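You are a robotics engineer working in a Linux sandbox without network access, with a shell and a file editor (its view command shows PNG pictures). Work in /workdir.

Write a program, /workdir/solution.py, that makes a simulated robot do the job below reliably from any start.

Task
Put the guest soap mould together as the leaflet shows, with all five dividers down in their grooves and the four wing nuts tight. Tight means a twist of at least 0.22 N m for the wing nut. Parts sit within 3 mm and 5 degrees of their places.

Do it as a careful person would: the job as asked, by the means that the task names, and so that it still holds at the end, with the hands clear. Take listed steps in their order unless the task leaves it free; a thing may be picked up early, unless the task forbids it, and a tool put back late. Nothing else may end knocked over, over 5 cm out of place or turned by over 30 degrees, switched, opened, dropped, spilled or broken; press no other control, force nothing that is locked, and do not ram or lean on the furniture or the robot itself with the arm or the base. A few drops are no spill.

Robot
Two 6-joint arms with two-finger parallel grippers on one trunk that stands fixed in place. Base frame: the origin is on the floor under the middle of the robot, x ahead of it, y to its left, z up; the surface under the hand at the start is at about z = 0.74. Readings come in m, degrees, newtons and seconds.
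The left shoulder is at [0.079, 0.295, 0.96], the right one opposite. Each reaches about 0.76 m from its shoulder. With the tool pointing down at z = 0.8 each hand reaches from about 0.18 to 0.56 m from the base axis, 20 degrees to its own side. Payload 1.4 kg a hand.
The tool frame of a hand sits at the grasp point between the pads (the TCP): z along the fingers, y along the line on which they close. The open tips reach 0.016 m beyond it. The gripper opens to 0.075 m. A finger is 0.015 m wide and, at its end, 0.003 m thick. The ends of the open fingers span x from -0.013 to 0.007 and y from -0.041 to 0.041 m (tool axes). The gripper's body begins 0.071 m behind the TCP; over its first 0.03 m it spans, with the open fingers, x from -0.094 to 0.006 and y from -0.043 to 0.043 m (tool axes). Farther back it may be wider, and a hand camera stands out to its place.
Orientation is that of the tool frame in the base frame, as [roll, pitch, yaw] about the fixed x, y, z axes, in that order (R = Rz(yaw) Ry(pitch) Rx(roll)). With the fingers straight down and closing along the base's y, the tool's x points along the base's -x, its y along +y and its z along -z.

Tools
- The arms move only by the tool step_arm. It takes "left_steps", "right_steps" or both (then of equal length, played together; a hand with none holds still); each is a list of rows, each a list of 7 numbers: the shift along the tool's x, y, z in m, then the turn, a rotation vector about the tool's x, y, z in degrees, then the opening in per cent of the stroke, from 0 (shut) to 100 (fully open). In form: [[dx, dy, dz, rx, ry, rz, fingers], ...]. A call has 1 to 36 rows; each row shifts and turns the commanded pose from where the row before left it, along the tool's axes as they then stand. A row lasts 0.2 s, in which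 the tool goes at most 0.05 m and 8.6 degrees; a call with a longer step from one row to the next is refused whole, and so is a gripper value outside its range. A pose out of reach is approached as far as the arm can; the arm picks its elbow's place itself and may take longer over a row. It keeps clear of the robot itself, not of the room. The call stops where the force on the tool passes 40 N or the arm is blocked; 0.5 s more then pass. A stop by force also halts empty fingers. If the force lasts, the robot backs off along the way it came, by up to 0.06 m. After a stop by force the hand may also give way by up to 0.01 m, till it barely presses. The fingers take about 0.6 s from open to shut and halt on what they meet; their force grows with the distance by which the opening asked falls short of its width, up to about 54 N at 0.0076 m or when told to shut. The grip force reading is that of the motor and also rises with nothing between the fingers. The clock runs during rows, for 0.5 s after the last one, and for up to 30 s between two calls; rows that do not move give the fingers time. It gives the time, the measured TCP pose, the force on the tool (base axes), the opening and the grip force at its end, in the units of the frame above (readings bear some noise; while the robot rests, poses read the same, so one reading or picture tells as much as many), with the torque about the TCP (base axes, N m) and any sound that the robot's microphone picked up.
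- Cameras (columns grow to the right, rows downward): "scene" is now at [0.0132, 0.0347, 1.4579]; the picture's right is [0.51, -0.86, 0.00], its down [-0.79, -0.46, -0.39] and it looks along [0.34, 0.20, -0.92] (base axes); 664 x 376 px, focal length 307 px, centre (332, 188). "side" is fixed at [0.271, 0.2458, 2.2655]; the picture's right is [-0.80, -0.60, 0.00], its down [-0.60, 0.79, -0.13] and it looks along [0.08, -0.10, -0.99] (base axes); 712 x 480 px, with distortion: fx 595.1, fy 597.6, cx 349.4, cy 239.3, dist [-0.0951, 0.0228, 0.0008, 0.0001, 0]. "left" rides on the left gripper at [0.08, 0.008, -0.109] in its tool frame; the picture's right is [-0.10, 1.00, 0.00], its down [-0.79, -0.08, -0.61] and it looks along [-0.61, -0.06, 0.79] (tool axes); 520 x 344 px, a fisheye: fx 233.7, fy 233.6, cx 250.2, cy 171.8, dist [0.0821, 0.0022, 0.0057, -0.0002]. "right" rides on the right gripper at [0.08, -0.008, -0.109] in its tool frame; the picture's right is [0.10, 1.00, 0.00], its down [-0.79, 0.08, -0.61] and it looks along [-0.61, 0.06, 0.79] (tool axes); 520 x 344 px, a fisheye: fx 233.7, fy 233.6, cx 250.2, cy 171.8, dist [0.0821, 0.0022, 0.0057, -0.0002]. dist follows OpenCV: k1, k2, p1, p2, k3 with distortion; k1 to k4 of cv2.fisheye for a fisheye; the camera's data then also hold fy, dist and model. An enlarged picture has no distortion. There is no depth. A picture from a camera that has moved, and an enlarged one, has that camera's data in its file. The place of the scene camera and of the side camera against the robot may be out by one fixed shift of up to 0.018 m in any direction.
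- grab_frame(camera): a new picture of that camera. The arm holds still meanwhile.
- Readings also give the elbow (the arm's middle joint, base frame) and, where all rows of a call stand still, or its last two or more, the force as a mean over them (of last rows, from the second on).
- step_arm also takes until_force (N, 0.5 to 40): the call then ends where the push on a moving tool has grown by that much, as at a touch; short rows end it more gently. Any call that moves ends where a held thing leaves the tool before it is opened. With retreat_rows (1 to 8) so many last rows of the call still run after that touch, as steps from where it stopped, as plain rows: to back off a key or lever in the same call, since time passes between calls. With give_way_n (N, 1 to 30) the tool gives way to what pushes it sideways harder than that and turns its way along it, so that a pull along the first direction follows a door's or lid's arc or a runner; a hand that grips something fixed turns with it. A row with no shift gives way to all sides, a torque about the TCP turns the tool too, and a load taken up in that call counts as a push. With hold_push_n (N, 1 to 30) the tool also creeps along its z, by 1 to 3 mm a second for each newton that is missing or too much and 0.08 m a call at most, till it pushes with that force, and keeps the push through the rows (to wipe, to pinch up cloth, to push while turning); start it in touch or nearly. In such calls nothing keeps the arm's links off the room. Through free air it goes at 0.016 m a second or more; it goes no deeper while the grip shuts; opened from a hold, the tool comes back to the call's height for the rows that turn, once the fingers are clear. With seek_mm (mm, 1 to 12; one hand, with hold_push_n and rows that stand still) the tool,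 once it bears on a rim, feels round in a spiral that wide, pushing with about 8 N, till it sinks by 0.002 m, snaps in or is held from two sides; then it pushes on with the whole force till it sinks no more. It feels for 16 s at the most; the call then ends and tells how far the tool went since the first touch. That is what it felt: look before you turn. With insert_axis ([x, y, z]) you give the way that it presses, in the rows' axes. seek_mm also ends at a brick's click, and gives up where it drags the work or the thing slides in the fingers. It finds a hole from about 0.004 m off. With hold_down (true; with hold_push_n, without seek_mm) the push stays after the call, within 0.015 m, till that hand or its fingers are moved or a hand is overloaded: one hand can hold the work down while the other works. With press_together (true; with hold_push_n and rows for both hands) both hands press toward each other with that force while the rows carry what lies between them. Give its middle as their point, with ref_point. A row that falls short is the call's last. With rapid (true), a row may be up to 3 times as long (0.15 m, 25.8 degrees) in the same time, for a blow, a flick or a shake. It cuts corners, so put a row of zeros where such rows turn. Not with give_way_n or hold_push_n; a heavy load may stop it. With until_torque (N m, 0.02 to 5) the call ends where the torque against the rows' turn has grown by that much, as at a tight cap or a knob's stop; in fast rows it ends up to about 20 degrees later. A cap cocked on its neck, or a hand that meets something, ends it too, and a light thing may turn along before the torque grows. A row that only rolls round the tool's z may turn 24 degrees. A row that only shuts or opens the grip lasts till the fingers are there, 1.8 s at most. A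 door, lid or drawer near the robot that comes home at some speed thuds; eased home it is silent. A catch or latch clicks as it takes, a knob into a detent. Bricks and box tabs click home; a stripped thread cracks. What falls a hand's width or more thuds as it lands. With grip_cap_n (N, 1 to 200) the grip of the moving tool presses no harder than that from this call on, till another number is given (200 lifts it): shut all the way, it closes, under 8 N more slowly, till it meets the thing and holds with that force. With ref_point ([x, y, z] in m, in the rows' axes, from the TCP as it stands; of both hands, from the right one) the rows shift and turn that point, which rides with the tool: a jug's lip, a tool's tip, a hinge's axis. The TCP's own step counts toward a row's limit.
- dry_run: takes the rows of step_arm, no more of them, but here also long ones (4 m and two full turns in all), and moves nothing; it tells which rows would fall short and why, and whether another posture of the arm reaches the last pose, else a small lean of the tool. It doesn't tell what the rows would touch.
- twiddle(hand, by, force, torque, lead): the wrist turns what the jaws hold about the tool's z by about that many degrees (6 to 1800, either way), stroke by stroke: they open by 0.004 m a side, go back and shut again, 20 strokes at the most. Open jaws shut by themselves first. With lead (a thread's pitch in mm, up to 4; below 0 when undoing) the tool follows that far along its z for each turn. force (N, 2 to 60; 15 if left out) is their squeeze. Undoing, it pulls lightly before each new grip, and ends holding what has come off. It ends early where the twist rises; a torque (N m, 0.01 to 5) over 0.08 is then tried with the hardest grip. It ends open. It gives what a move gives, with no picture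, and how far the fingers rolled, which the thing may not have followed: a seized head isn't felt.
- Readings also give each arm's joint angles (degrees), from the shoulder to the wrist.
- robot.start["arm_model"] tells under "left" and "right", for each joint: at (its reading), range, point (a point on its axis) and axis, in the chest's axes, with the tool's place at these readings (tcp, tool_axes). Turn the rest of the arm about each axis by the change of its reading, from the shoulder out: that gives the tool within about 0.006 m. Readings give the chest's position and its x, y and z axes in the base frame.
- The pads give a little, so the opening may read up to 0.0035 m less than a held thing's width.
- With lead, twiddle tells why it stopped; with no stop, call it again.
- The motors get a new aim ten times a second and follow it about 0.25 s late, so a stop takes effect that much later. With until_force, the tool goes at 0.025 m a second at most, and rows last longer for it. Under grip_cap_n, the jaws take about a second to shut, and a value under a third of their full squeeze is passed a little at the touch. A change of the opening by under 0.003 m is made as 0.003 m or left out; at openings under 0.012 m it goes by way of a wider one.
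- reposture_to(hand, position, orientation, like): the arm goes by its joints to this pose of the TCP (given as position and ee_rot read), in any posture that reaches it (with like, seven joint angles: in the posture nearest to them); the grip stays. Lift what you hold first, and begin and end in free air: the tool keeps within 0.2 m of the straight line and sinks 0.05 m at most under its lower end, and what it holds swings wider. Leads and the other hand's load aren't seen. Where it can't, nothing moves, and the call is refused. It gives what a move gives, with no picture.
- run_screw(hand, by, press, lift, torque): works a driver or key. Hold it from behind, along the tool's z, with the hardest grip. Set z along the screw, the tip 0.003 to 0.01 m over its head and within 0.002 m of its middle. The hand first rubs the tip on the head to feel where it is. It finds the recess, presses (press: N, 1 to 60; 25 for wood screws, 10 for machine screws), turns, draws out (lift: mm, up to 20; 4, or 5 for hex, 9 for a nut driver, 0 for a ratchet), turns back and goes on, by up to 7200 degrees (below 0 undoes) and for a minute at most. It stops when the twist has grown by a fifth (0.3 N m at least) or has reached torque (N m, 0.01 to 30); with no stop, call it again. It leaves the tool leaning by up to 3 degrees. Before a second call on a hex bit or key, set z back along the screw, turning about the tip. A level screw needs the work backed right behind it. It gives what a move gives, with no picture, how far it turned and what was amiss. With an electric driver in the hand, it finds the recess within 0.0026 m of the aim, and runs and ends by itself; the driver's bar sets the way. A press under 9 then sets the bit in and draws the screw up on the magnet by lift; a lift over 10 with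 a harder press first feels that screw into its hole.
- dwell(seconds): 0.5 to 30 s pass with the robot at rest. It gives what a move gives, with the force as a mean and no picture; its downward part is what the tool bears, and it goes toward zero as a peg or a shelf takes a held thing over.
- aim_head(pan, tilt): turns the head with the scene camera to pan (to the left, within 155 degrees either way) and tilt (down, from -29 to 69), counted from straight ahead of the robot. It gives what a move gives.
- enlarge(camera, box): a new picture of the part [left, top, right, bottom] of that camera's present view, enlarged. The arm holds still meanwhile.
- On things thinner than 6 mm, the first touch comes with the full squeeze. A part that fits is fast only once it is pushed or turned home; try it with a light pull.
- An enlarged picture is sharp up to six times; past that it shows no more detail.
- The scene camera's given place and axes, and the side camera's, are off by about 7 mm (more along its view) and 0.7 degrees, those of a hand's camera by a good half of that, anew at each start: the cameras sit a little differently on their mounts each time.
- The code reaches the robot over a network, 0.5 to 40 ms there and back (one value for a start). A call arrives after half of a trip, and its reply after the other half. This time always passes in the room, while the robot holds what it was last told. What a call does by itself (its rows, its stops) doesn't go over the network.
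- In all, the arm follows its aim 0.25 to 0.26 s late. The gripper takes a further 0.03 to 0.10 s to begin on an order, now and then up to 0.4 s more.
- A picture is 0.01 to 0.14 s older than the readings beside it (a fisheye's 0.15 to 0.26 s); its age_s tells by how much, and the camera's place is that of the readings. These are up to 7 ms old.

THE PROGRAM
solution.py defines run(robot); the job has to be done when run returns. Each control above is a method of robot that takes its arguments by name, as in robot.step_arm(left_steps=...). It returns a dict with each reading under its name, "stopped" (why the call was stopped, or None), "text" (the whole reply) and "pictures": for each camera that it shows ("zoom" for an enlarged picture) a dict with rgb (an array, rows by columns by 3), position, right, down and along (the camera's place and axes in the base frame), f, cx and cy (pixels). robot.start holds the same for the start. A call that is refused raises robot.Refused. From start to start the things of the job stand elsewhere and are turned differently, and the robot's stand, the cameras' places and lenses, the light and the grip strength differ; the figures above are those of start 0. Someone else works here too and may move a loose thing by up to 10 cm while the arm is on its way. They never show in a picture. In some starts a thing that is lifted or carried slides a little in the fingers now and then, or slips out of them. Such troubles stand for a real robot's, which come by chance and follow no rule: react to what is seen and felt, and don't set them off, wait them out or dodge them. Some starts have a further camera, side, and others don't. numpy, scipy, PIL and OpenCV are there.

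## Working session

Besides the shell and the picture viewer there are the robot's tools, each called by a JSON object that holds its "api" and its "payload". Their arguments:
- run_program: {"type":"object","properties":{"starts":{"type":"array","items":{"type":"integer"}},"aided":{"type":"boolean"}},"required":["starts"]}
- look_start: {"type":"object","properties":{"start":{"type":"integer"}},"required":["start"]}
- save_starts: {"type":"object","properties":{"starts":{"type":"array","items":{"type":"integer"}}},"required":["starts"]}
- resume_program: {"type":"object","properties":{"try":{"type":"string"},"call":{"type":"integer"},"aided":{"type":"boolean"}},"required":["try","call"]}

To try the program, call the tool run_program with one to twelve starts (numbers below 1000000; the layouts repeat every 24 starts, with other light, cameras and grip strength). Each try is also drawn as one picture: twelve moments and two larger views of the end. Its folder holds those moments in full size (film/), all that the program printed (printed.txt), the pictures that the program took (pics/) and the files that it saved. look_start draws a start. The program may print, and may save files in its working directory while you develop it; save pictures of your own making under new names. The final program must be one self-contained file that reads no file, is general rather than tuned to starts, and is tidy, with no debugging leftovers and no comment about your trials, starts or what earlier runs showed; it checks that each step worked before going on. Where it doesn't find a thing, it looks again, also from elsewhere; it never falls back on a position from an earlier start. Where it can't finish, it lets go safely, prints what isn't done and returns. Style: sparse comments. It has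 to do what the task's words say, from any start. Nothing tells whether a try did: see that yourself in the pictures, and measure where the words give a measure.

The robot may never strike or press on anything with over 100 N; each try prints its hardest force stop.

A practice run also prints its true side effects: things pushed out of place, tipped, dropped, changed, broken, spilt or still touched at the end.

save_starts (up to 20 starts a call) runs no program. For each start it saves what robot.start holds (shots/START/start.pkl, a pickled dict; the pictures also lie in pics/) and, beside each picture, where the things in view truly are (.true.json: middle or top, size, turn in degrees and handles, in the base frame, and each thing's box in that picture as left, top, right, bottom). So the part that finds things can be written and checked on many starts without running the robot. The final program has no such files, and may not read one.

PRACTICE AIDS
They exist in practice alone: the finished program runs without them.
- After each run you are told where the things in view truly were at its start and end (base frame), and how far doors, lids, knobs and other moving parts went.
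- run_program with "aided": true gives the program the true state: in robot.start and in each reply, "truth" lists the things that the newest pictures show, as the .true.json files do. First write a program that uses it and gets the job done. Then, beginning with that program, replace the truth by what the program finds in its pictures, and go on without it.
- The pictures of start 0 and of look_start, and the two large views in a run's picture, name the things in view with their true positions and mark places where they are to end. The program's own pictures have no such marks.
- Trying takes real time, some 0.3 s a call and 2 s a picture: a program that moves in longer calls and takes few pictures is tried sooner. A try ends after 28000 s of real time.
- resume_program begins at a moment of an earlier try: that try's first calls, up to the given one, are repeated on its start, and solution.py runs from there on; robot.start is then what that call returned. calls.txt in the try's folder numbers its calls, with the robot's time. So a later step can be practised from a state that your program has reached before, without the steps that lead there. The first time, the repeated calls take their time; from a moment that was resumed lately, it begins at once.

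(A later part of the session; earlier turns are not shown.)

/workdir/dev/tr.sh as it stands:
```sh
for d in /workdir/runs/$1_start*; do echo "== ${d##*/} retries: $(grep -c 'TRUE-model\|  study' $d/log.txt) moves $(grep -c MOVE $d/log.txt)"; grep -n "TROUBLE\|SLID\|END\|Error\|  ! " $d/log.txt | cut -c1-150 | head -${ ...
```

```bash
cd /workdir && bash dev/tr.sh 035 24
```

```text
== 035_start43 retries: 38 moves 19
138: 602  185   SLID [  1.42   0.   -11.9    0.    -4.    -0.  ]
546:1915  637 TROUBLE the fingers do not get round the wing nut
547:1920  641 TROUBLE the left arm does not follow
622:2185  740 END {}
== 035_start44 retries: 42 moves 22
53: 326   67 TROUBLE the fingers do not get round the wing nut
593:2012  697 TROUBLE the wing nut is not where it was
667:2276  793 END {}
== 035_start45 retries: 50 moves 23
87: 432  114   SLID [ 0.45  0.   -0.51  0.    6.    0.  ]
211: 876  272   SLID [ -2.   0. -13.   0.   0.   0.]
650:2357  761 TROUBLE the fingers do not get round the wing nut
664:2419  787 TROUBLE the fingers do not get round the wing nut
753:2824  906 END {}
== 035_start46 retries: 52 moves 22
80: 384   98 TROUBLE the wing nut is not where it was
111: 532  150   SLID [-0.4   0.   -4.42  0.   -2.   -0.  ]
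265: 930  331   SLID [-0.06  0.   -7.53  0.    2.    0.  ]
694:2465  811 END {}
== 035_start47 retries: 44 moves 20
306:1149  395   SLID [-0.16 -0.   -7.53 -0.    2.   -0.  ]
695:2573  840 TROUBLE the wing nut slipped out
709:2685  886 TROUBLE a wing nut is not to be had
725:2740  930 TROUBLE a wing nut is not to be had
741:2799  974 TROUBLE a wing nut is not to be had
757:2854 1018 TROUBLE a wing nut is not to be had
773:2911 1062 TROUBLE a wing nut is not to be had
789:2964 1106 TROUBLE a wing nut is not to be had
790:2964 1106 END {'nut': 1}
== 035_start51 retries: 50 moves 20
324:1248  387 TROUBLE the short divider does not go in
597:2298  704 TROUBLE the left arm does not follow
608:2349  727   ! step_arm stopped in row 4 (left hand): the held thing left the tool; the commanded pose is now the measured one
609:2349  727 TROUBLE the wing nut slipped out
693:2714  857 TROUBLE a wing nut is not to be had
709:2780  904 TROUBLE a wing nut is not to be had
725:2836  948 TROUBLE a wing nut is not to be had
735:2879  970 TROUBLE no way to bring a wing nut to its place
736:2879  970 END {'nut': 1}
== 035_start63 retries: 46 moves 20
201: 708  248   SLID [ 1.  0. -3.  0.  0.  0.]
667:2354  805 TROUBLE the wing nut slipped out
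675:2385  829 TROUBLE no way to bring a wing nut to its place
691:2431  873 TROUBLE a wing nut is not to be had
707:2482  917 TROUBLE a wing nut is not to be had
723:2529  961 TROUBLE a wing nut is not to be had
739:2576 1005 TROUBLE a wing nut is not to be had
749:2622 1027 TROUBLE no way to bring a wing nut to its place
750:2622 1027 END {'nut': 1}
== 035_start65 retries: 162 moves 81
81: 392  111   SLID [-1.16  0.   -1.95  0.    6.    0.  ]
191: 767  260   SLID [-0.  0. -3.  0.  0.  0.]
271: 954  346   SLID [ 1. -0. -3.  0.  0.  0.]
319:1061  397   SLID [-2.85 -0.   -6.23  0.    4.   -0.  ]
361:1281  451 TROUBLE the short divider does not go in
588:2101  719   ! step_arm stopped in row 3 (left hand): the force on the tool passed its limit at 40 N (the readings are from after the stop); the co
589:2101  719 TROUBLE stopped in row 3 (left hand): the force on the tool passed its limit at 40 N (the readings are from after the stop); the command
689:2460  856   SLID [-0.7   0.   -0.49  0.    6.    0.  ]
705:2494  872 TROUBLE the wing nut is not where it was
718:2535  895 TROUBLE the wing nut is not where it was
731:2576  918 TROUBLE the wing nut is not where it was
740:2614  937 TROUBLE the wing nut is not where it was
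772:2727  986   SLID [-4.3   0.   -9.98  0.   12.    0.  ]
790:2770 1006   SLID [-1.01  0.   -1.25  0.    9.    0.  ]
808:2816 1026   SLID [ 0.34  0.   -0.43  0.    6.    0.  ]
877:2995 1109   SLID [-0.56  0.   -4.8   0.    9.    0.  ]
895:3037 1129   SLID [-0.47  0.   -1.22  0.    9.    0.  ]
1684:4602 2067 END {'nut': 1}
```

```bash
cd /workdir && sed -n 655,726p runs/035_start47/log.txt | cut -c1-220; cat src/e_arm.py
```

```text
2403  790    back [-0.71  0.5  -0.21 -0.17  0.06 -0.05]
2414  791    stroke [ -0.2    0.74 -10.13] 55.1 [-0.1  0.2  0.6] [ 0.04 -0.08 -0.03] 0.0128
2417  792      extra 4 [  0.3   -0.32 -10.26] 56.8 [-0.39  0.03  1.07] [-0.08 -0.11  0.25] 0.0128
2420  793      extra 8 [  0.52  -0.73 -10.38] 60.2 [-0.38 -0.48 -0.73] [-0.02 -0.21  0.36] 0.0128
2423  794      extra 12 [  0.67  -1.02 -10.36] 64.3 [1.42 0.79 2.22] [-0.04 -0.17  0.4 ] 0.0128
2426  795      extra 16 [  0.93  -1.21 -10.14] 67.6 [-0.97 -0.95  0.18] [ 0.   -0.14  0.44] 0.0128
2434  801   . fit143 r [-0.4  0.2  0.4  0.1 -0.1 -0.1] ba:0.76/97 lo:0.85/105 lo:0.95/83 ba:0.62/113 ba:0.94/33 ra:0.94/119 ye:0.93/62 ye:0.83/77 bl:0.15/6 bl:0.52/12 bl:0.35/18 nu:0.77/98 nu:0.36/50
2436  801   . fit144 r [ 0.   0.1 -0.1  0.   0.   0. ] ba:0.84/106 lo:0.86/104 lo:0.94/82 ba:0.63/115 ba:0.97/34 ra:0.94/120 ye:0.96/64 ye:0.80/73 bl:0.16/6 bl:0.50/11 bl:0.35/18 nu:0.78/100 nu:0.73/121
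2436  801   placed nut [  0.26   0.76 -11.27] [ 0.78  0.34 -0.27 -0.   -0.05 23.91]
2436  801 checkpoint
2437  801 MOVE nut>2 l c1.6 dx0 l-28
2460  807   . fit145 l [ 0.2 -1.2  0.9 -0.1 -0.2  0.3] ba:0.93/71 ba:0.75/36 ra:0.91/110 nu:0.76/68 nu:0.86/197
2461  807   . fit146 l [ 0.1 -0.1  0.2 -0.1 -0.1  0. ] ba:0.92/70 ba:0.75/36 ra:0.91/110 nu:0.81/72 nu:0.86/200
2461  807   confirm nut 0.86/200 across 0.87/317
2467  810    reach [ 4.34 -3.16 -1.57  0.26 -0.47  0.95] [ 2.52 -1.18 -1.08  0.05 -0.05  0.64] [-0.3  1.3 -0.2]
2470  812   . fit147 l [ 0.1 -0.3  0.1 -0.2 -0.   0.1] ba:0.92/71 ba:0.76/31 ra:0.88/81 nu:0.89/56 nu:0.87/202
2471  812   . fit148 l [ 0.  -0.   0.1 -0.  -0.   0. ] ba:0.92/71 ba:0.76/31 ra:0.88/81 nu:0.90/57 nu:0.89/206
2471  812   confirm nut 0.89/206 across 0.89/323
2476  815    reach [ 2.78  0.24 -0.51  0.05  0.09  0.57] [-0.18 -0.85  0.93  0.16 -0.18  0.48] [ 0.2 -0.8  0.8]
2477  816 took nut [-0.18 -0.    0.93  0.   -0.18  0.  ] width 0.0138 60.5
2492  821   . fit149 l [-0.1  0.1 -0.1  0.   0.  -0.1] lo:0.92/36 sh:0.34/23 ba:0.93/137 ye:0.84/26 ye:0.95/20 bl:0.96/24 nu:0.85/108 nu:0.95/206
2492  821   .    held change [-0.56  0.15 -0.27 -0.06  1.23  0.33] sd [0.7  0.09 0.42 0.32 0.67 0.23] 0.95/206
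2492  821   study [0. 0. 0.] across 0.92/280
2492  821   TRUE-model nut before [ 1.7 -0.5  0.6  1.   0.9  0.   0.1] after [ 2.  -0.7  0.9  1.4  0.9  0.   1.2]
2492  821   confirm base 0.82/380 across 0.90/36
2494  822    above [ 0.09 -0.38  4.88] 0.1 [ 1.7 -0.7  0.3] [0.03 0.04 0.02] 0.0138
2506  823    spiral [ 0.23  1.09 -5.36] 0.1 [-1.5  2.   0. ] [0.04 0.02 0.03] 0.0138
2519  824    turned [-0.58 -0.42 -6.44] 180.3 [-4.   0.3 -0.1] [ 0.02 -0.04  0.02] 0.0138
2522  825    pulled [-1.15 -0.44 -4.5 ] 180.3 [-0.9 -0.8 -6.2] [-0.12 -0.05 -0.02] 0.0138
2528  829   . fit150 l [-0.4 -0.4 -0.2  0.1 -0.1 -0.1] lo:0.93/38 sh:0.33/22 ba:0.97/83 ye:0.91/39 ye:0.96/22 bl:0.97/39 nu:0.90/114 nu:0.92/113
2528  829    back [-2.02  0.61 -0.81  0.04 -0.1   0.01]
2534  830    stroke [-0.12  0.43 -5.62] 180.3 [-3.1  1.4  0.2] [-0.08 -0.18  0.09] 0.0136
2537  831    back [-1.39  0.62 -0.21  0.03 -0.07  0.13]
2543  832    stroke [-0.11  0.72 -6.02] 180.1 [-3.7  0.  -0.6] [ 0.   -0.04  0.04] 0.0136
2545  833    back [-1.14  0.96 -0.46 -0.03 -0.08  0.  ]
2552  834    stroke [ 0.2   1.18 -6.3 ] 179.9 [-3.5  1.4  0.3] [0.06 0.02 0.07] 0.0136
2554  835    back [-0.58  0.6  -0.96 -0.02  0.02  0.25]
2561  836    stroke [ 0.46  0.77 -6.97] 180.0 [-1.2  0.9  0.3] [-0.02 -0.03  0.03] 0.0136
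2566  839   . fit151 l [-0.2 -0.2 -0.1  0.1  0.  -0.1] lo:0.90/36 sh:0.35/23 ba:0.97/91 ye:0.93/41 ye:0.96/22 bl:0.98/40 nu:0.92/117 nu:0.85/100
2566  839    back [-0.3  -0.24 -1.61 -0.1  -0.17 -0.07]
2573  840 TROUBLE the wing nut slipped out
2591  853   review base 0.7698209718670077
2591  853   review rack 0.9659090909090909
2591  853 STOCK ['nut'] []
2601  864   review base 0.7627222562844881
2601  864   review rack 0.9659090909090909
2602  864 STOCK ['nut'] []
2611  875   review base 0.2994858611825193
2642  875   review rack 0.17142857142857143
2652  875 STOCK ['nut'] []
2684  886   review base 0.7730627306273062
2684  886   review rack 0.9602272727272727
2685  886 STOCK ['nut'] []
2685  886 checkpoint
2685  886 TROUBLE a wing nut is not to be had
2697  897   review base 0.7795765877957659
2697  897   review rack 0.9545454545454546
2697  897 STOCK ['nut'] []
2708  908   review base 0.7854077253218884
2708  908   review rack 0.9602272727272727
2709  908 STOCK ['nut'] []
2721  919   review base 0.7506510416666666
2721  919   review rack 0.9431818181818182
2722  919 STOCK ['nut'] []
2733  930   review base 0.7788944723618091
2733  930   review rack 0.9715909090909091
2734  930 STOCK ['nut'] []
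2734  930 checkpoint
2740  930 PLACE [0. 0. 0. 0. 0. 0.]
2740  930 checkpoint
2740  930 TROUBLE a wing nut is not to be had
2756  941   review base 0.8062261753494282


# ---------------------------------------------------------------- arms

FRICTION = np.array([0.28, 0.76, 0.55, 0.45, 0.42, 0.44]) * DEG
SWAY = FRICTION * (1, 1, -1, -1, 1, 1)
PLAY = np.array([0.17, 0.03, 0.03, 0.03, 0.08, 0.06]) * DEG
FOLDED = np.array([180, 180, 145, 180, 180, 180]) * DEG
DRIFT = sigmas(4, 4, 4, 1, 1, 1)
DOWN = np.diag([-1.0, 1.0, -1.0, 1.0])


def line(start, end, step):
    gap = untwist(inv(start) @ end)
    n = int(max(np.linalg.norm(gap[:3]) / step, np.linalg.norm(gap[3:]) / (5 * DEG))) + 1
    return [blend(start, end, (i + 1) / n) for i in range(n)]


class Calibration:
    """A Kalman filter for the gap between the tool's reading and its true pose; its last six states are local."""

    SIGMAS = np.r_[np.array([0.7, 1, 1.5, 2, 1.5, 3.5, 0.1, 0.4, 0.8, 0.8]) * DEG, [0.006] * 6, 0.5 * PLAY[0],
                   sigmas(15, 15, 2, 0.15, 0.15, 0.8), sigmas(1, 1, 1, 0.5, 0.5, 0.5), sigmas(0.8, 0.8, 0.8, 0.2, 0.2, 0.2)]

    def __init__(self, chain):
        self.chain = chain
        self.state = np.zeros(len(self.SIGMAS))
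        self.state[6:10] = np.array([0.04, 0.1, 0.7, 1.0]) * DEG
        self.state[16] = PLAY[0]
        self.cov = np.diag(self.SIGMAS ** 2)

    def features(self, q, slack):
        T, P, A = self.chain.frames(q)
        J = np.vstack([np.cross(A, T[:3, 3] - P).T, A.T])
        masses = np.array([(P[1] + P[2]) / 2, (P[2] + P[3]) / 2, P[4], apply(T, (-0.03, 0, -0.09))])
        weights = np.outer([12, 9, 8, 7], -UP)
        load = [A[i] @ np.cross(masses - P[i], weights)[min(i - 1, 3):].sum(0) for i in range(1, 5)]
        base = np.eye(6)
        base[:3, 3:] = np.cross(np.eye(3), T[:3, 3] - P[0]).T
        world = np.hstack([J, J[:, 1:5] * load, J * (q - (0, 0.5, 1, 1.5, 0, 0)), J @ (slack / PLAY[0])[:, None], base])
        turned = np.kron(np.eye(2), T[:3, :3].T)
        return np.hstack([turned @ world, np.eye(6), turned])

    def gap(self, q, slack=np.zeros(6)):
        return self.features(q, slack) @ self.state

    def doubt(self, q, slack):
        H = self.features(q, slack)
        return H @ self.cov @ H.T

    def travel(self, distance):
        keep = np.ones(len(self.state))
        keep[-6:] = 0.96 * np.exp(-distance / 0.12)
        self.state *= keep
        self.cov = self.cov * np.outer(keep, keep) + np.diag((1 - keep ** 2) * self.SIGMAS ** 2)

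    def learn(self, q, slack, change, doubt):
        H = self.features(q, slack)
        before = H @ self.cov @ H.T
        gain = self.cov @ H.T @ np.linalg.inv(before)
        self.state += gain @ change
        self.cov -= gain @ (before - doubt) @ gain.T


class Arm:
    def __init__(self, robot, hand):
        self.robot, self.hand = robot, hand
        self.chain = Chain(robot.start, hand)
        self.calibration = Calibration(self.chain)
        self.aim = reading_pose(robot.start, hand)
        self.q = self.chain.angles(self.aim)
        self.slack = np.zeros(6)
        self.opening = STROKE
        self.tool = Node(self.aim)
        self.camera = Node(inv(self.aim) @ Picture(robot.start["pictures"][hand]).given, parent=self.tool)
        self.fingers = [Node(np.eye(4), FINGERS[side], self.tool) for side in (-1, 1)]
        self.bodies = self.fingers + [Node(np.eye(4), PALM, self.tool)]
        self.held, self.grasped = None, 0.0
        self.still = True
        self.note(robot.start, [])

    def note(self, reply, path):
        """Takes in a reply, and follows the play in the gears along the path that led to it."""
        q = self.chain.angles(reading_pose(reply, self.hand))
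        motor, link = self.q, self.q + self.slack
        for aim in path:
            motor = np.clip(motor, aim - FRICTION, aim + FRICTION)
            link = np.clip(link, motor - PLAY, motor + PLAY)
        self.slack = np.clip(link - q, -PLAY, PLAY)
        self.calibration.travel(np.linalg.norm((q - self.q) * (0.4, 0.4, 0.3, 0.2, 0.2, 0.1)))
        self.q, self.reply = q, reply
        self.width = reply[self.hand + "_gripper_width"]
        self.force = np.array(reply.get(self.hand + "_mean force", reply[self.hand + "_force"]))
        self.torque = np.array(reply[self.hand + "_torque"])
        self.tool.T = self.true_pose(q, self.slack)
        for side, node in zip((-1, 1), self.fingers):
            node.T = shift(y=side * (self.width + (1.0 * MM if self.held else 0)) / 2)

    def resume(self):
        """Makes the commanded pose the measured one."""
        self.aim = self.chain.pose(self.q)
        position, orientation, like = (list(self.reply[f"{self.hand}_{key}"]) for key in ("position", "ee_rot", "joint angles"))
        with suppress(self.robot.Refused):
            self.note(self.robot.reposture_to(hand=self.hand, position=position, orientation=orientation, like=like), [])

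    def true_pose(self, q, slack=np.zeros(6)):
        return self.chain.pose(q) @ twist(self.calibration.gap(q, slack))

    def angles_for(self, T):
        q = self.chain.angles(T)
        for _ in range(2):
            q = self.chain.angles(T @ inv(twist(self.calibration.gap(q))))
        return q

    def effort(self, T):
        """A cost for any number of poses: small well inside the arm's range, infinite outside it."""
        T = T.copy()
        T[..., :3, 3] -= self.calibration.state[17:20]
        q, spare = self.chain.solve(T)
        q = q - self.calibration.state[:6]
        room = np.minimum(q - self.chain.limits[:, 0], np.minimum(self.chain.limits[:, 1], FOLDED) - q).min(-1)
        cost = 1.5 * np.clip(1 - spare / 0.035, 0, 1) ** 2 + np.clip(1 - room / (16 * DEG), 0, 1) ** 2
        return np.where((spare > 0.004) & (room > 4 * DEG), cost, np.inf)

    def strides(self, q, goal, pace):
        step = untwist(inv(self.chain.pose(q)) @ self.chain.pose(goal))
        return max(np.linalg.norm(step[:3]) / (0.045 * pace), np.linalg.norm(step[3:]) / (8 * DEG * max(pace, 1)))

    def rows(self, path):
        rows = []
        for q in path:
            T = self.chain.pose(q)
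            step = untwist(inv(self.aim) @ T)
            rows.append([*map(float, step[:3]), *map(float, step[3:] / DEG), float(100 * self.opening / STROKE)])
            self.aim = T
        return rows

    def run(self, path, **options):
        return play({self: path}, **options)

    def wait(self, rows=2, **options):
        return self.run([self.chain.angles(self.aim)] * rows, **options)

    def jaws(self, opening):
        self.opening = opening
        return self.wait(3)

    def track(self, poses):
        """Joint aims that lead the joints' friction along these true poses."""
        path = np.array([self.q] + [self.angles_for(T) for T in poses])
        lead = np.zeros(6)
        aims = []
        for before, q in zip(path, path[1:]):
            lead = np.clip(lead + 4 * (q - before), -FRICTION, FRICTION)
            aims.append(q + lead)
        return aims

    def along(self, first, step, middle, last):
        """Goes straight to the first pose in short steps, through the middle ones, and straight on to the last."""
        return self.run(self.track(line(self.tool.T, first[0], step) + middle + line(middle[-1], last[0], step)))

    def glide(self, T, step=0.012, **options):
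        return self.run(self.track(line(self.tool.T, T, step)), **options)

    def error(self, T):
        return untwist(inv(T) @ self.tool.T)

    def trim(self, T, gain):
        """In free air, part of what the tool misses its goal by is put down to a drift of the command."""
        self.aim = self.aim @ twist(np.clip(self.error(T), -DRIFT, DRIFT) * np.repeat((gain, gain / 2.5), 3))

    def shake(self, T, size=2.2):
        """Sways the joints about the goal, less and less, which frees them of their friction."""
        goal = self.angles_for(T)
        return self.run([goal + SWAY * a * (-1) ** k for k, a in enumerate(np.linspace(size, 0.8, 8))] + [goal] * 2)

    def settle(self, T, within, tries=3):
        for _ in range(tries):
            if np.all(np.abs(self.error(T)) < within):
                return True
            self.shake(T)
            self.trim(T, 0.5)
        return np.all(np.abs(self.error(T)) < within)


def play(paths, **options):
    """Runs joint paths of equal length, one for each arm given; tells whether a torque limit ended them."""
    arms, pace = list(paths), 3 if options.get("rapid") else 1
    last = [arm.chain.angles(arm.aim) for arm in arms]
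    fine = []
    for goals in zip(*paths.values()):
        n = 1
        while True:
            knots = [np.linspace(q, goal, n + 1) for q, goal in zip(last, goals)]
            if all(arm.strides(a, b, pace) <= 1 for arm, k in zip(arms, knots) for a, b in zip(k, k[1:])):
                break
            n += 1 + n // 4
        fine += list(zip(*[k[1:] for k in knots]))
        last = goals
    for i in range(0, len(fine), 36):
        parts = list(zip(*fine[i:i + 36]))
        reply = arms[0].robot.step_arm(**{arm.hand + "_steps": arm.rows(p) for arm, p in zip(arms, parts)}, **options)
        for arm, p in zip(arms, parts):
            arm.note(reply, [] if reply["stopped"] else p)
            arm.still = len(p) > 1 and np.abs(p[-1] - p[-2]).max() < 1e-6
            if reply["stopped"]:
                arm.aim = arm.chain.pose(arm.q)
        why = reply["stopped"] or ""
        for arm in arms:
            if arm.held and ("left the tool" in why or arm.width < 0.4 * arm.grasped):
                part, arm.held = arm.held, None
                part.attach(None)
                part.lost = True
                raise Lost(f"the {part.shape.name} slipped out")
            if np.any(np.abs(untwist(inv(arm.aim) @ arm.chain.pose(arm.q))) > sigmas(45, 45, 45, 15, 15, 35)):
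                arm.resume()
                raise Trouble(f"the {arm.hand} arm does not follow")
        if "torque grew" in why:
            return True
        if why:
            raise Trouble(why)
    return False
```

```bash
cd /workdir && sed -n 635,692p runs/035_start63/log.txt | cut -c1-220; echo; sed -n 575,640p runs/035_start51/log.txt | cut -c1-220
```

```text
2237  762      extra 4 [  0.48  -0.19 -10.75] 58.1 [-3.02 -0.38  1.97] [-0.02 -0.01  0.25] 0.0129
2240  763      extra 8 [  0.43  -0.07 -10.56] 62.0 [ 2.23 -1.16 -0.23] [-0.07  0.05  0.29] 0.0129
2243  764      extra 12 [  0.37  -0.41 -10.59] 65.7 [ 2.35 -0.84 -0.21] [-0.09  0.08  0.36] 0.013
2246  765      extra 16 [  0.39  -0.06 -10.63] 69.0 [ 1.71 -1.    0.84] [-0.07  0.02  0.39] 0.013
2249  766      extra 20 [  0.29  -0.26 -10.61] 73.1 [ 1.62 -1.65 -0.24] [0.02 0.18 0.45] 0.013
2257  772   . fit134 l [-0.1 -0.2  0.3  0.2 -0.1 -0. ] ba:0.95/140 lo:0.96/157 lo:0.93/105 ba:0.72/131 ba:0.95/41 ye:0.89/63 ye:0.72/26 bl:0.63/22 bl:0.55/12 bl:0.62/24 nu:0.38/71
2259  772   . fit135 l [-0.  0. -0.  0. -0. -0.] ba:0.95/140 lo:0.99/156 lo:0.99/87 ba:0.73/130 ba:0.95/41 ye:0.89/63 ye:0.72/26 bl:0.65/22 bl:0.59/13 bl:0.54/19 nu:0.81/193
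2259  772   placed nut [-1.08 -0.07 -8.19] [-1.07  0.11  2.81 -0.44  0.14 25.22]
2259  772 checkpoint
2259  772 MOVE nut>0 r c1.7 dx0 l-12
2273  777   . fit136 r [ 1.2 -0.9 -0.1 -0.2  0.5  0.4] ba:1.00/37 ra:0.96/72 nu:0.61/126
2275  777   . fit137 r [ 0.1 -0.   0.1  0.  -0.  -0. ] ba:1.00/37 ra:0.96/72 nu:0.87/179
2275  777   confirm nut 0.87/179 across 0.87/301
2277  778    reach [-0.16 -1.64 -2.06  0.14  0.01 -0.04] [-0.16 -1.64 -2.06  0.14  0.01 -0.04] [ 0.1 -0.4  0.7]
2280  781   . fit138 r [-0.  -0.1 -0.   0.  -0.  -0. ] ba:0.87/34 ra:1.00/60 nu:0.92/205
2280  781   . fit139 r [ 0.  0.  0.  0. -0. -0.] ba:0.90/35 ra:1.00/60 nu:0.91/203
2280  781   confirm nut 0.91/203 across 0.89/316
2283  783    reach [ 0.29 -1.03 -2.16  0.39 -0.24 -0.21] [ 0.13 -1.47 -0.3   0.22  0.22 -0.09] [-0.1  0.5 -0.5]
2285  784 took nut [ 0.13 -0.   -0.3   0.    0.22 -0.  ] width 0.0139 53.5
2296  789   . fit140 r [-0.5  0.2  0.5  0.2 -0.1 -0.3] ba:0.84/56 lo:0.89/51 lo:1.00/69 sh:0.31/12 ba:0.95/145 ye:0.77/17 ye:0.93/54 bl:0.76/55 bl:0.73/51 nu:0.98/195
2296  789   .    held change [ 0.22  0.05  1.06 -0.18  0.33  0.24] sd [0.47 0.07 0.47 0.3  0.46 0.19] 0.98/195
2296  789   study [0.5 1.  0. ] across 0.95/273
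2296  789   TRUE-model nut before [-0.8 -0.1  2.   1.8  1.7  0.   0.6] after [-1.1 -0.1  0.9  0.8  0.5  0.   0.7]
2296  789   confirm base 0.84/515 across 0.76/22
2301  791    above [-0.27 -0.15  4.12] -0.0 [ 0.4 -1.7 -0.7] [0.01 0.03 0.  ] 0.0139
2313  792    spiral [ 0.15  0.66 -4.69] 0.2 [1.1 3.1 1. ] [-0.11  0.04  0.01] 0.0139
2323  793    turned [-0.44 -0.24 -5.87] 179.6 [-2.7 -5.  -0.3] [ 0.02 -0.02  0.06] 0.0139
2326  794    pulled [-1.13 -0.66 -4.86] 179.9 [-1.4 -3.9 -4.5] [ 0.16 -0.08  0.02] 0.0139
2332  798   . fit141 r [ 0.8 -0.3 -0.5  0.2 -0.   0.1] ba:0.79/54 lo:0.77/55 lo:1.00/65 sh:0.19/7 ba:0.89/58 ye:0.87/20 ye:0.92/54 bl:0.77/54 bl:0.66/46 nu:0.95/106
2336  800    back [ 0.38 -1.71 -3.5   0.15 -0.08 -0.25]
2342  801    stroke [-0.33 -0.33 -5.76] 179.8 [-5.  -5.9  0.1] [ 0.17 -0.08  0.08] 0.0139
2349  804    back [-0.73 -2.53 -3.49  0.45  0.    0.1 ]
2354  805 TROUBLE the wing nut slipped out
2370  818   review base 0.7168087697929354
2370  818   review rack 0.9431818181818182
2371  818 STOCK ['nut'] []
2382  829   review base 0.692485549132948
2382  829   review rack 0.9488636363636364
2384  829 STOCK [] [('nut', [0.877, -0.22])]
2384  829 checkpoint
2385  829 TROUBLE no way to bring a wing nut to its place
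2395  840   review base 0.6970248937462052
2395  840   review rack 0.9545454545454546
2396  840 STOCK ['nut'] []
2406  851   review base 0.7005780346820809
2406  851   review rack 0.9431818181818182
2408  851 STOCK ['nut'] []
2417  862   review base 0.7003134796238244
2417  862   review rack 0.9431818181818182
2417  862 STOCK ['nut'] []
2427  873   review base 0.6888619854721549
2427  873   review rack 0.9602272727272727
2427  873 STOCK ['nut'] []
2427  873 checkpoint
2431  873 PLACE [0. 0. 0. 0. 0. 0.]
2431  873 checkpoint
2431  873 TROUBLE a wing nut is not to be had
2444  884   review base 0.7069908814589666

2201  679    back [ 1.06 -0.23  0.83 -0.08 -0.06 -0.25]
2207  680    stroke [-0.64  1.62 -6.33] 179.7 [-2.4  2.3 -0.6] [0.07 0.07 0.04] 0.0138
2210  681    back [-0.51  0.2  -0.77 -0.02  0.1  -0.25]
2215  682    stroke [-1.12  0.16 -5.84] 179.8 [-3.1  2.7 -0.4] [0.04 0.01 0.04] 0.0136
2217  683    back [ 0.38  0.41 -0.4   0.03 -0.03 -0.14]
2221  684    stroke [-0.46  0.48 -6.2 ] 179.7 [ 0.2  0.4 -0.5] [0.12 0.13 0.07] 0.0136
2224  685    back [ 0.19 -0.86 -1.29  0.27  0.08 -0.26]
2229  686    stroke [-0.72 -0.01 -7.24] 179.7 [-0.1  1.  -0.1] [-0.15 -0.13  0.04] 0.0136
2234  689   . fit119 l [ 0.4 -0.2 -0.7  0.2  0.   0. ] ba:0.67/43 lo:0.93/112 ba:0.87/71 ba:0.98/49 ra:0.95/168 ye:0.97/99 ye:1.00/130 bl:0.84/38 bl:0.63/12 bl:0.41/12 nu:0.89/99
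2234  689    back [ 0.81 -0.49 -0.73  0.08  0.19 -0.3 ]
2238  690    stroke [-0.51  1.41 -8.58] 179.7 [-4.4  5.1  0.4] [-0.13 -0.19  0.05] 0.0136
2241  691    back [ 0.35  0.18  1.08 -0.27 -0.05 -0.01]
2247  692    stroke [-0.83 -0.01 -7.57] 179.9 [ 0.8  0.1 -0.9] [0.14 0.02 0.06] 0.0138
2248  693    back [-0.02  0.08  0.17  0.16  0.04 -0.06]
2254  694    stroke [-1.68  0.05 -9.32] 179.9 [-3.7  3.6 -0.5] [-0.16 -0.16  0.02] 0.0138
2257  695    back [-0.59  1.02  0.7  -0.24 -0.06 -0.05]
2263  696    stroke [-0.33  0.15 -8.55] 179.8 [ 1.6 -0.6  0.7] [0.16 0.09 0.07] 0.0138
2270  699   . fit120 l [ 0.1 -0.1 -0.8  0.1 -0.1 -0. ] ba:0.65/39 lo:0.93/114 ba:0.85/69 ba:1.00/49 ra:0.95/168 ye:0.97/100 ye:1.00/130 bl:0.82/36 bl:0.63/12 bl:0.45/13 nu:0.58/65
2270  699    back [-0.58 -0.2  -0.95  0.34 -0.08 -0.34]
2275  700    stroke [ -0.64   0.2  -11.23] 180.0 [ 0.4 -0.4 -0.6] [-0.11 -0.11  0.05] 0.0138
2278  701    back [1.57 0.56 1.33 0.01 0.06 0.04]
2290  702    stroke [-1.08  0.8  -9.78] 179.8 [-3.7  2.2  0.1] [-0.13 -0.06  0.05] 0.0136
2298  704 TROUBLE the left arm does not follow
2315  717   review base 0.7522371364653244
2315  717   review rack 0.9659090909090909
2318  717 STOCK [] [('nut', [0.428, -0.16])]
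2318  717 checkpoint
2328  721   . fit121 l [-0.   0.3 -0.6  0.1 -0.  -0. ] ba:1.00/45 lo:0.56/19 lo:0.93/162 sh:0.36/9 ba:0.81/101 ba:0.96/54 ra:0.96/185 ye:0.94/93 ye:0.99/109 bl:0.85/46 bl:0.52/15 bl:0.51/30 nu:0.46/95
2330  721   . fit122 l [ 0.  0. -0.  0. -0. -0.] ba:1.00/45 lo:0.58/19 lo:0.94/160 sh:0.37/10 ba:0.82/102 ba:0.96/54 ra:0.96/185 ye:0.94/93 ye:1.00/106 bl:0.85/46 bl:0.54/15 bl:0.54/32 nu:0.81/161
2330  721   placed nut [-1.27 -0.32 -8.43] [ 1.12 -0.65  1.57 -0.03  0.05  6.07]
2337  724    reach [-0.8   0.16  1.9  -0.33  0.04  0.08] [ 0.12  0.95  2.01 -0.32  0.01  0.03] [ 1.7 -1.3  0.3]
2343  725    stroke [ -1.88   0.08 -10.  ] 179.8 [-4.9  3.  -0.8] [-0.03 -0.09  0.09] 0.0138
2345  726    back [ 0.47  0.99 -1.7  -0.04  0.04  0.02]
2349  727   ! step_arm stopped in row 4 (left hand): the held thing left the tool; the commanded pose is now the measured one
2349  727 TROUBLE the wing nut slipped out
2364  740   review base 0.7524390243902439
2364  740   review rack 0.9602272727272727
2366  740 STOCK ['nut'] [('nut', [0.428, -0.161])]
2376  751   review base 0.7126710291493159
2376  751   review rack 0.9545454545454546
2380  751 STOCK ['nut'] [('nut', [0.428, -0.16])]
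2390  762   review base 0.7163705583756346
2390  762   review rack 0.9578313253012049
2392  762 STOCK ['nut'] [('nut', [0.428, -0.16])]
2402  773   review base 0.7495440729483283
2402  773   review rack 0.9545454545454546
2404  773 STOCK ['nut'] [('nut', [0.428, -0.16])]
2404  773 checkpoint
2407  773 MOVE nut RELAY r c4.0 dx0 l-12
2419  777   . fit123 r [-0.5  1.1  0.  -0.1  0.   0.1] ba:0.81/83 lo:0.77/40 ba:0.81/62 ra:0.95/106 nu:0.80/165
2420  777   . fit124 r [ 0.   0.1  0.2 -0.  -0.1  0. ] ba:0.83/85 lo:0.77/40 ba:0.82/64 ra:0.96/107 nu:0.81/167
2420  777   confirm nut 0.81/167 across 0.85/293
2423  778    reach [ 2.41 -1.04  0.21  0.11 -0.24 -0.13] [ 2.41 -1.04  0.21  0.11 -0.24 -0.13] [ 0.2 -0.7  0.8]
2426  781   . fit125 r [-0.1  0.5  0.1 -0.1 -0.  -0. ] ba:0.88/84 lo:0.79/26 ba:0.85/53 ra:0.93/77 nu:0.80/183
2426  781   . fit126 r [-0.   0.   0.1 -0.  -0.  -0. ] ba:0.86/83 lo:0.87/26 ba:0.87/54 ra:0.93/77 nu:0.84/191
2426  781   confirm nut 0.84/191 across 0.85/303
2428  782    reach [-1.2   0.72 -1.1  -0.08 -0.05 -0.32] [-1.2   0.72 -1.1  -0.08 -0.05 -0.32] [-1.2 -0.8  0.5]
2430  783 took nut [-1.2   0.   -1.1  -0.   -0.05 -0.  ] width 0.0138 58.1
2440  788   . fit127 r [ 0.6 -0.5 -0.2  0.   0.2  0.1] ba:0.84/189 lo:0.86/98 ba:0.88/36 ba:0.73/36 ra:0.93/85 ye:0.26/11 ye:0.20/8 bl:0.46/16 nu:0.95/107 nu:0.89/175
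2440  788   .    held change [-0.53 -0.01  1.12 -0.02  0.19 -0.05] sd [0.43 0.07 0.44 0.3  0.43 0.19] 0.89/175
2440  788   study [0.  0.5 0. ] across 0.90/288
2440  788   TRUE-model nut before [-1.4 -1.4  1.9  1.   0.8  0.   0.4] after [-0.9 -1.4  0.7 -0.1 -0.3  0.   0.5]
2443  789    reach [ 1.05 -0.69 -0.43  0.06  0.12 -0.02] [ 1.05 -0.69 -0.43  0.06  0.12 -0.02] [ 0.  -0.1  1.2]
2446  791 set down [-3.92 -0.28 -0.16 -0.07  0.85  0.15]
2448  793 checkpoint
2449  793 MOVE nut>3 l c1.8 dx0 l0
```

```bash
cd /workdir && ls runs/035_start47 | head -20; grep -n "^ *83[6-9]\|^ *840" runs/035_start47/calls.txt | cut -c1-900; echo; grep -n "^ *80[0-5]" runs/035_start63/calls.txt | cut -c1-700; echo; grep -n "^ *70[1-4]\|^ *72[5-7]" runs/035_start51/calls.txt | cut -c1-700; diff src_032/i_nut.py src/i_nut.py; diff src_032/e_arm.py src/e_arm.py
```

```text
calls.txt
cp1018.pkl
cp1062.pkl
cp1106.pkl
cp115.pkl
cp12.pkl
cp129.pkl
cp143.pkl
cp158.pkl
cp171.pkl
cp194.pkl
cp208.pkl
cp222.pkl
cp235.pkl
cp261.pkl
cp279.pkl
cp304.pkl
cp328.pkl
cp353.pkl
cp380.pkl
836:836 1761.2 s step_arm
837:837 1763.8 s step_arm
838:838 1764.7 s step_arm
839:839 1764.7 s grab_frame
840:840 1768.2 s step_arm

800:800 1581.0 s step_arm
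801:801 1584.0 s step_arm
802:802 1587.5 s step_arm
803:803 1590.0 s step_arm
804:804 1592.6 s step_arm
805:805 1595.7 s step_arm

701:701 1494.1 s step_arm
702:702 1500.4 s step_arm
703:703 1503.0 s step_arm
704:704 1503.8 s reposture_to
725:725 1540.0 s step_arm
726:726 1542.8 s step_arm
727:727 1545.1 s step_arm
212a213
>                 part.lost = True
```

```bash
cd /workdir && ls runs/035_start47 | grep -v "^cp\|^fit\|^study" ; ls runs/035_start47/film; ls runs/035_start47/pics | tail -5; cat runs/035_start47/printed.txt | head; python3 - <<'E'
import cv2,numpy as np
ims=[cv2.imread(f'/workdir/runs/035_start47/fit{n}.jpg') for n in (150,151)]+[cv2.imread(f'/workdir/runs/035_start63/fit{n}.jpg') for n in (141,)]+[cv2.imread(f'/workdir/runs/035_start51/fit{n}.jpg') for n in (120,)]
ims=[cv2.resize(i,(1040,690)) for i in ims]
cv2.imwrite('/workdir/pics/m.jpg',np.vstack([np.hstack(ims[:2]),np.hstack(ims[2:])]))
E
```

```text
calls.txt
film
film.png
log.txt
pics
printed.txt
solution.py
00_0s.png
01_119s.png
02_268s.png
03_565s.png
04_1076s.png
05_1472s.png
06_1823s.png
07_1854s.png
08_1879s.png
09_1896s.png
10_1911s.png
11_1919s.png
996_zoom.png
997_zoom.json
997_zoom.png
999_scene.json
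999_scene.png
Not done: 1 x wing nut
```

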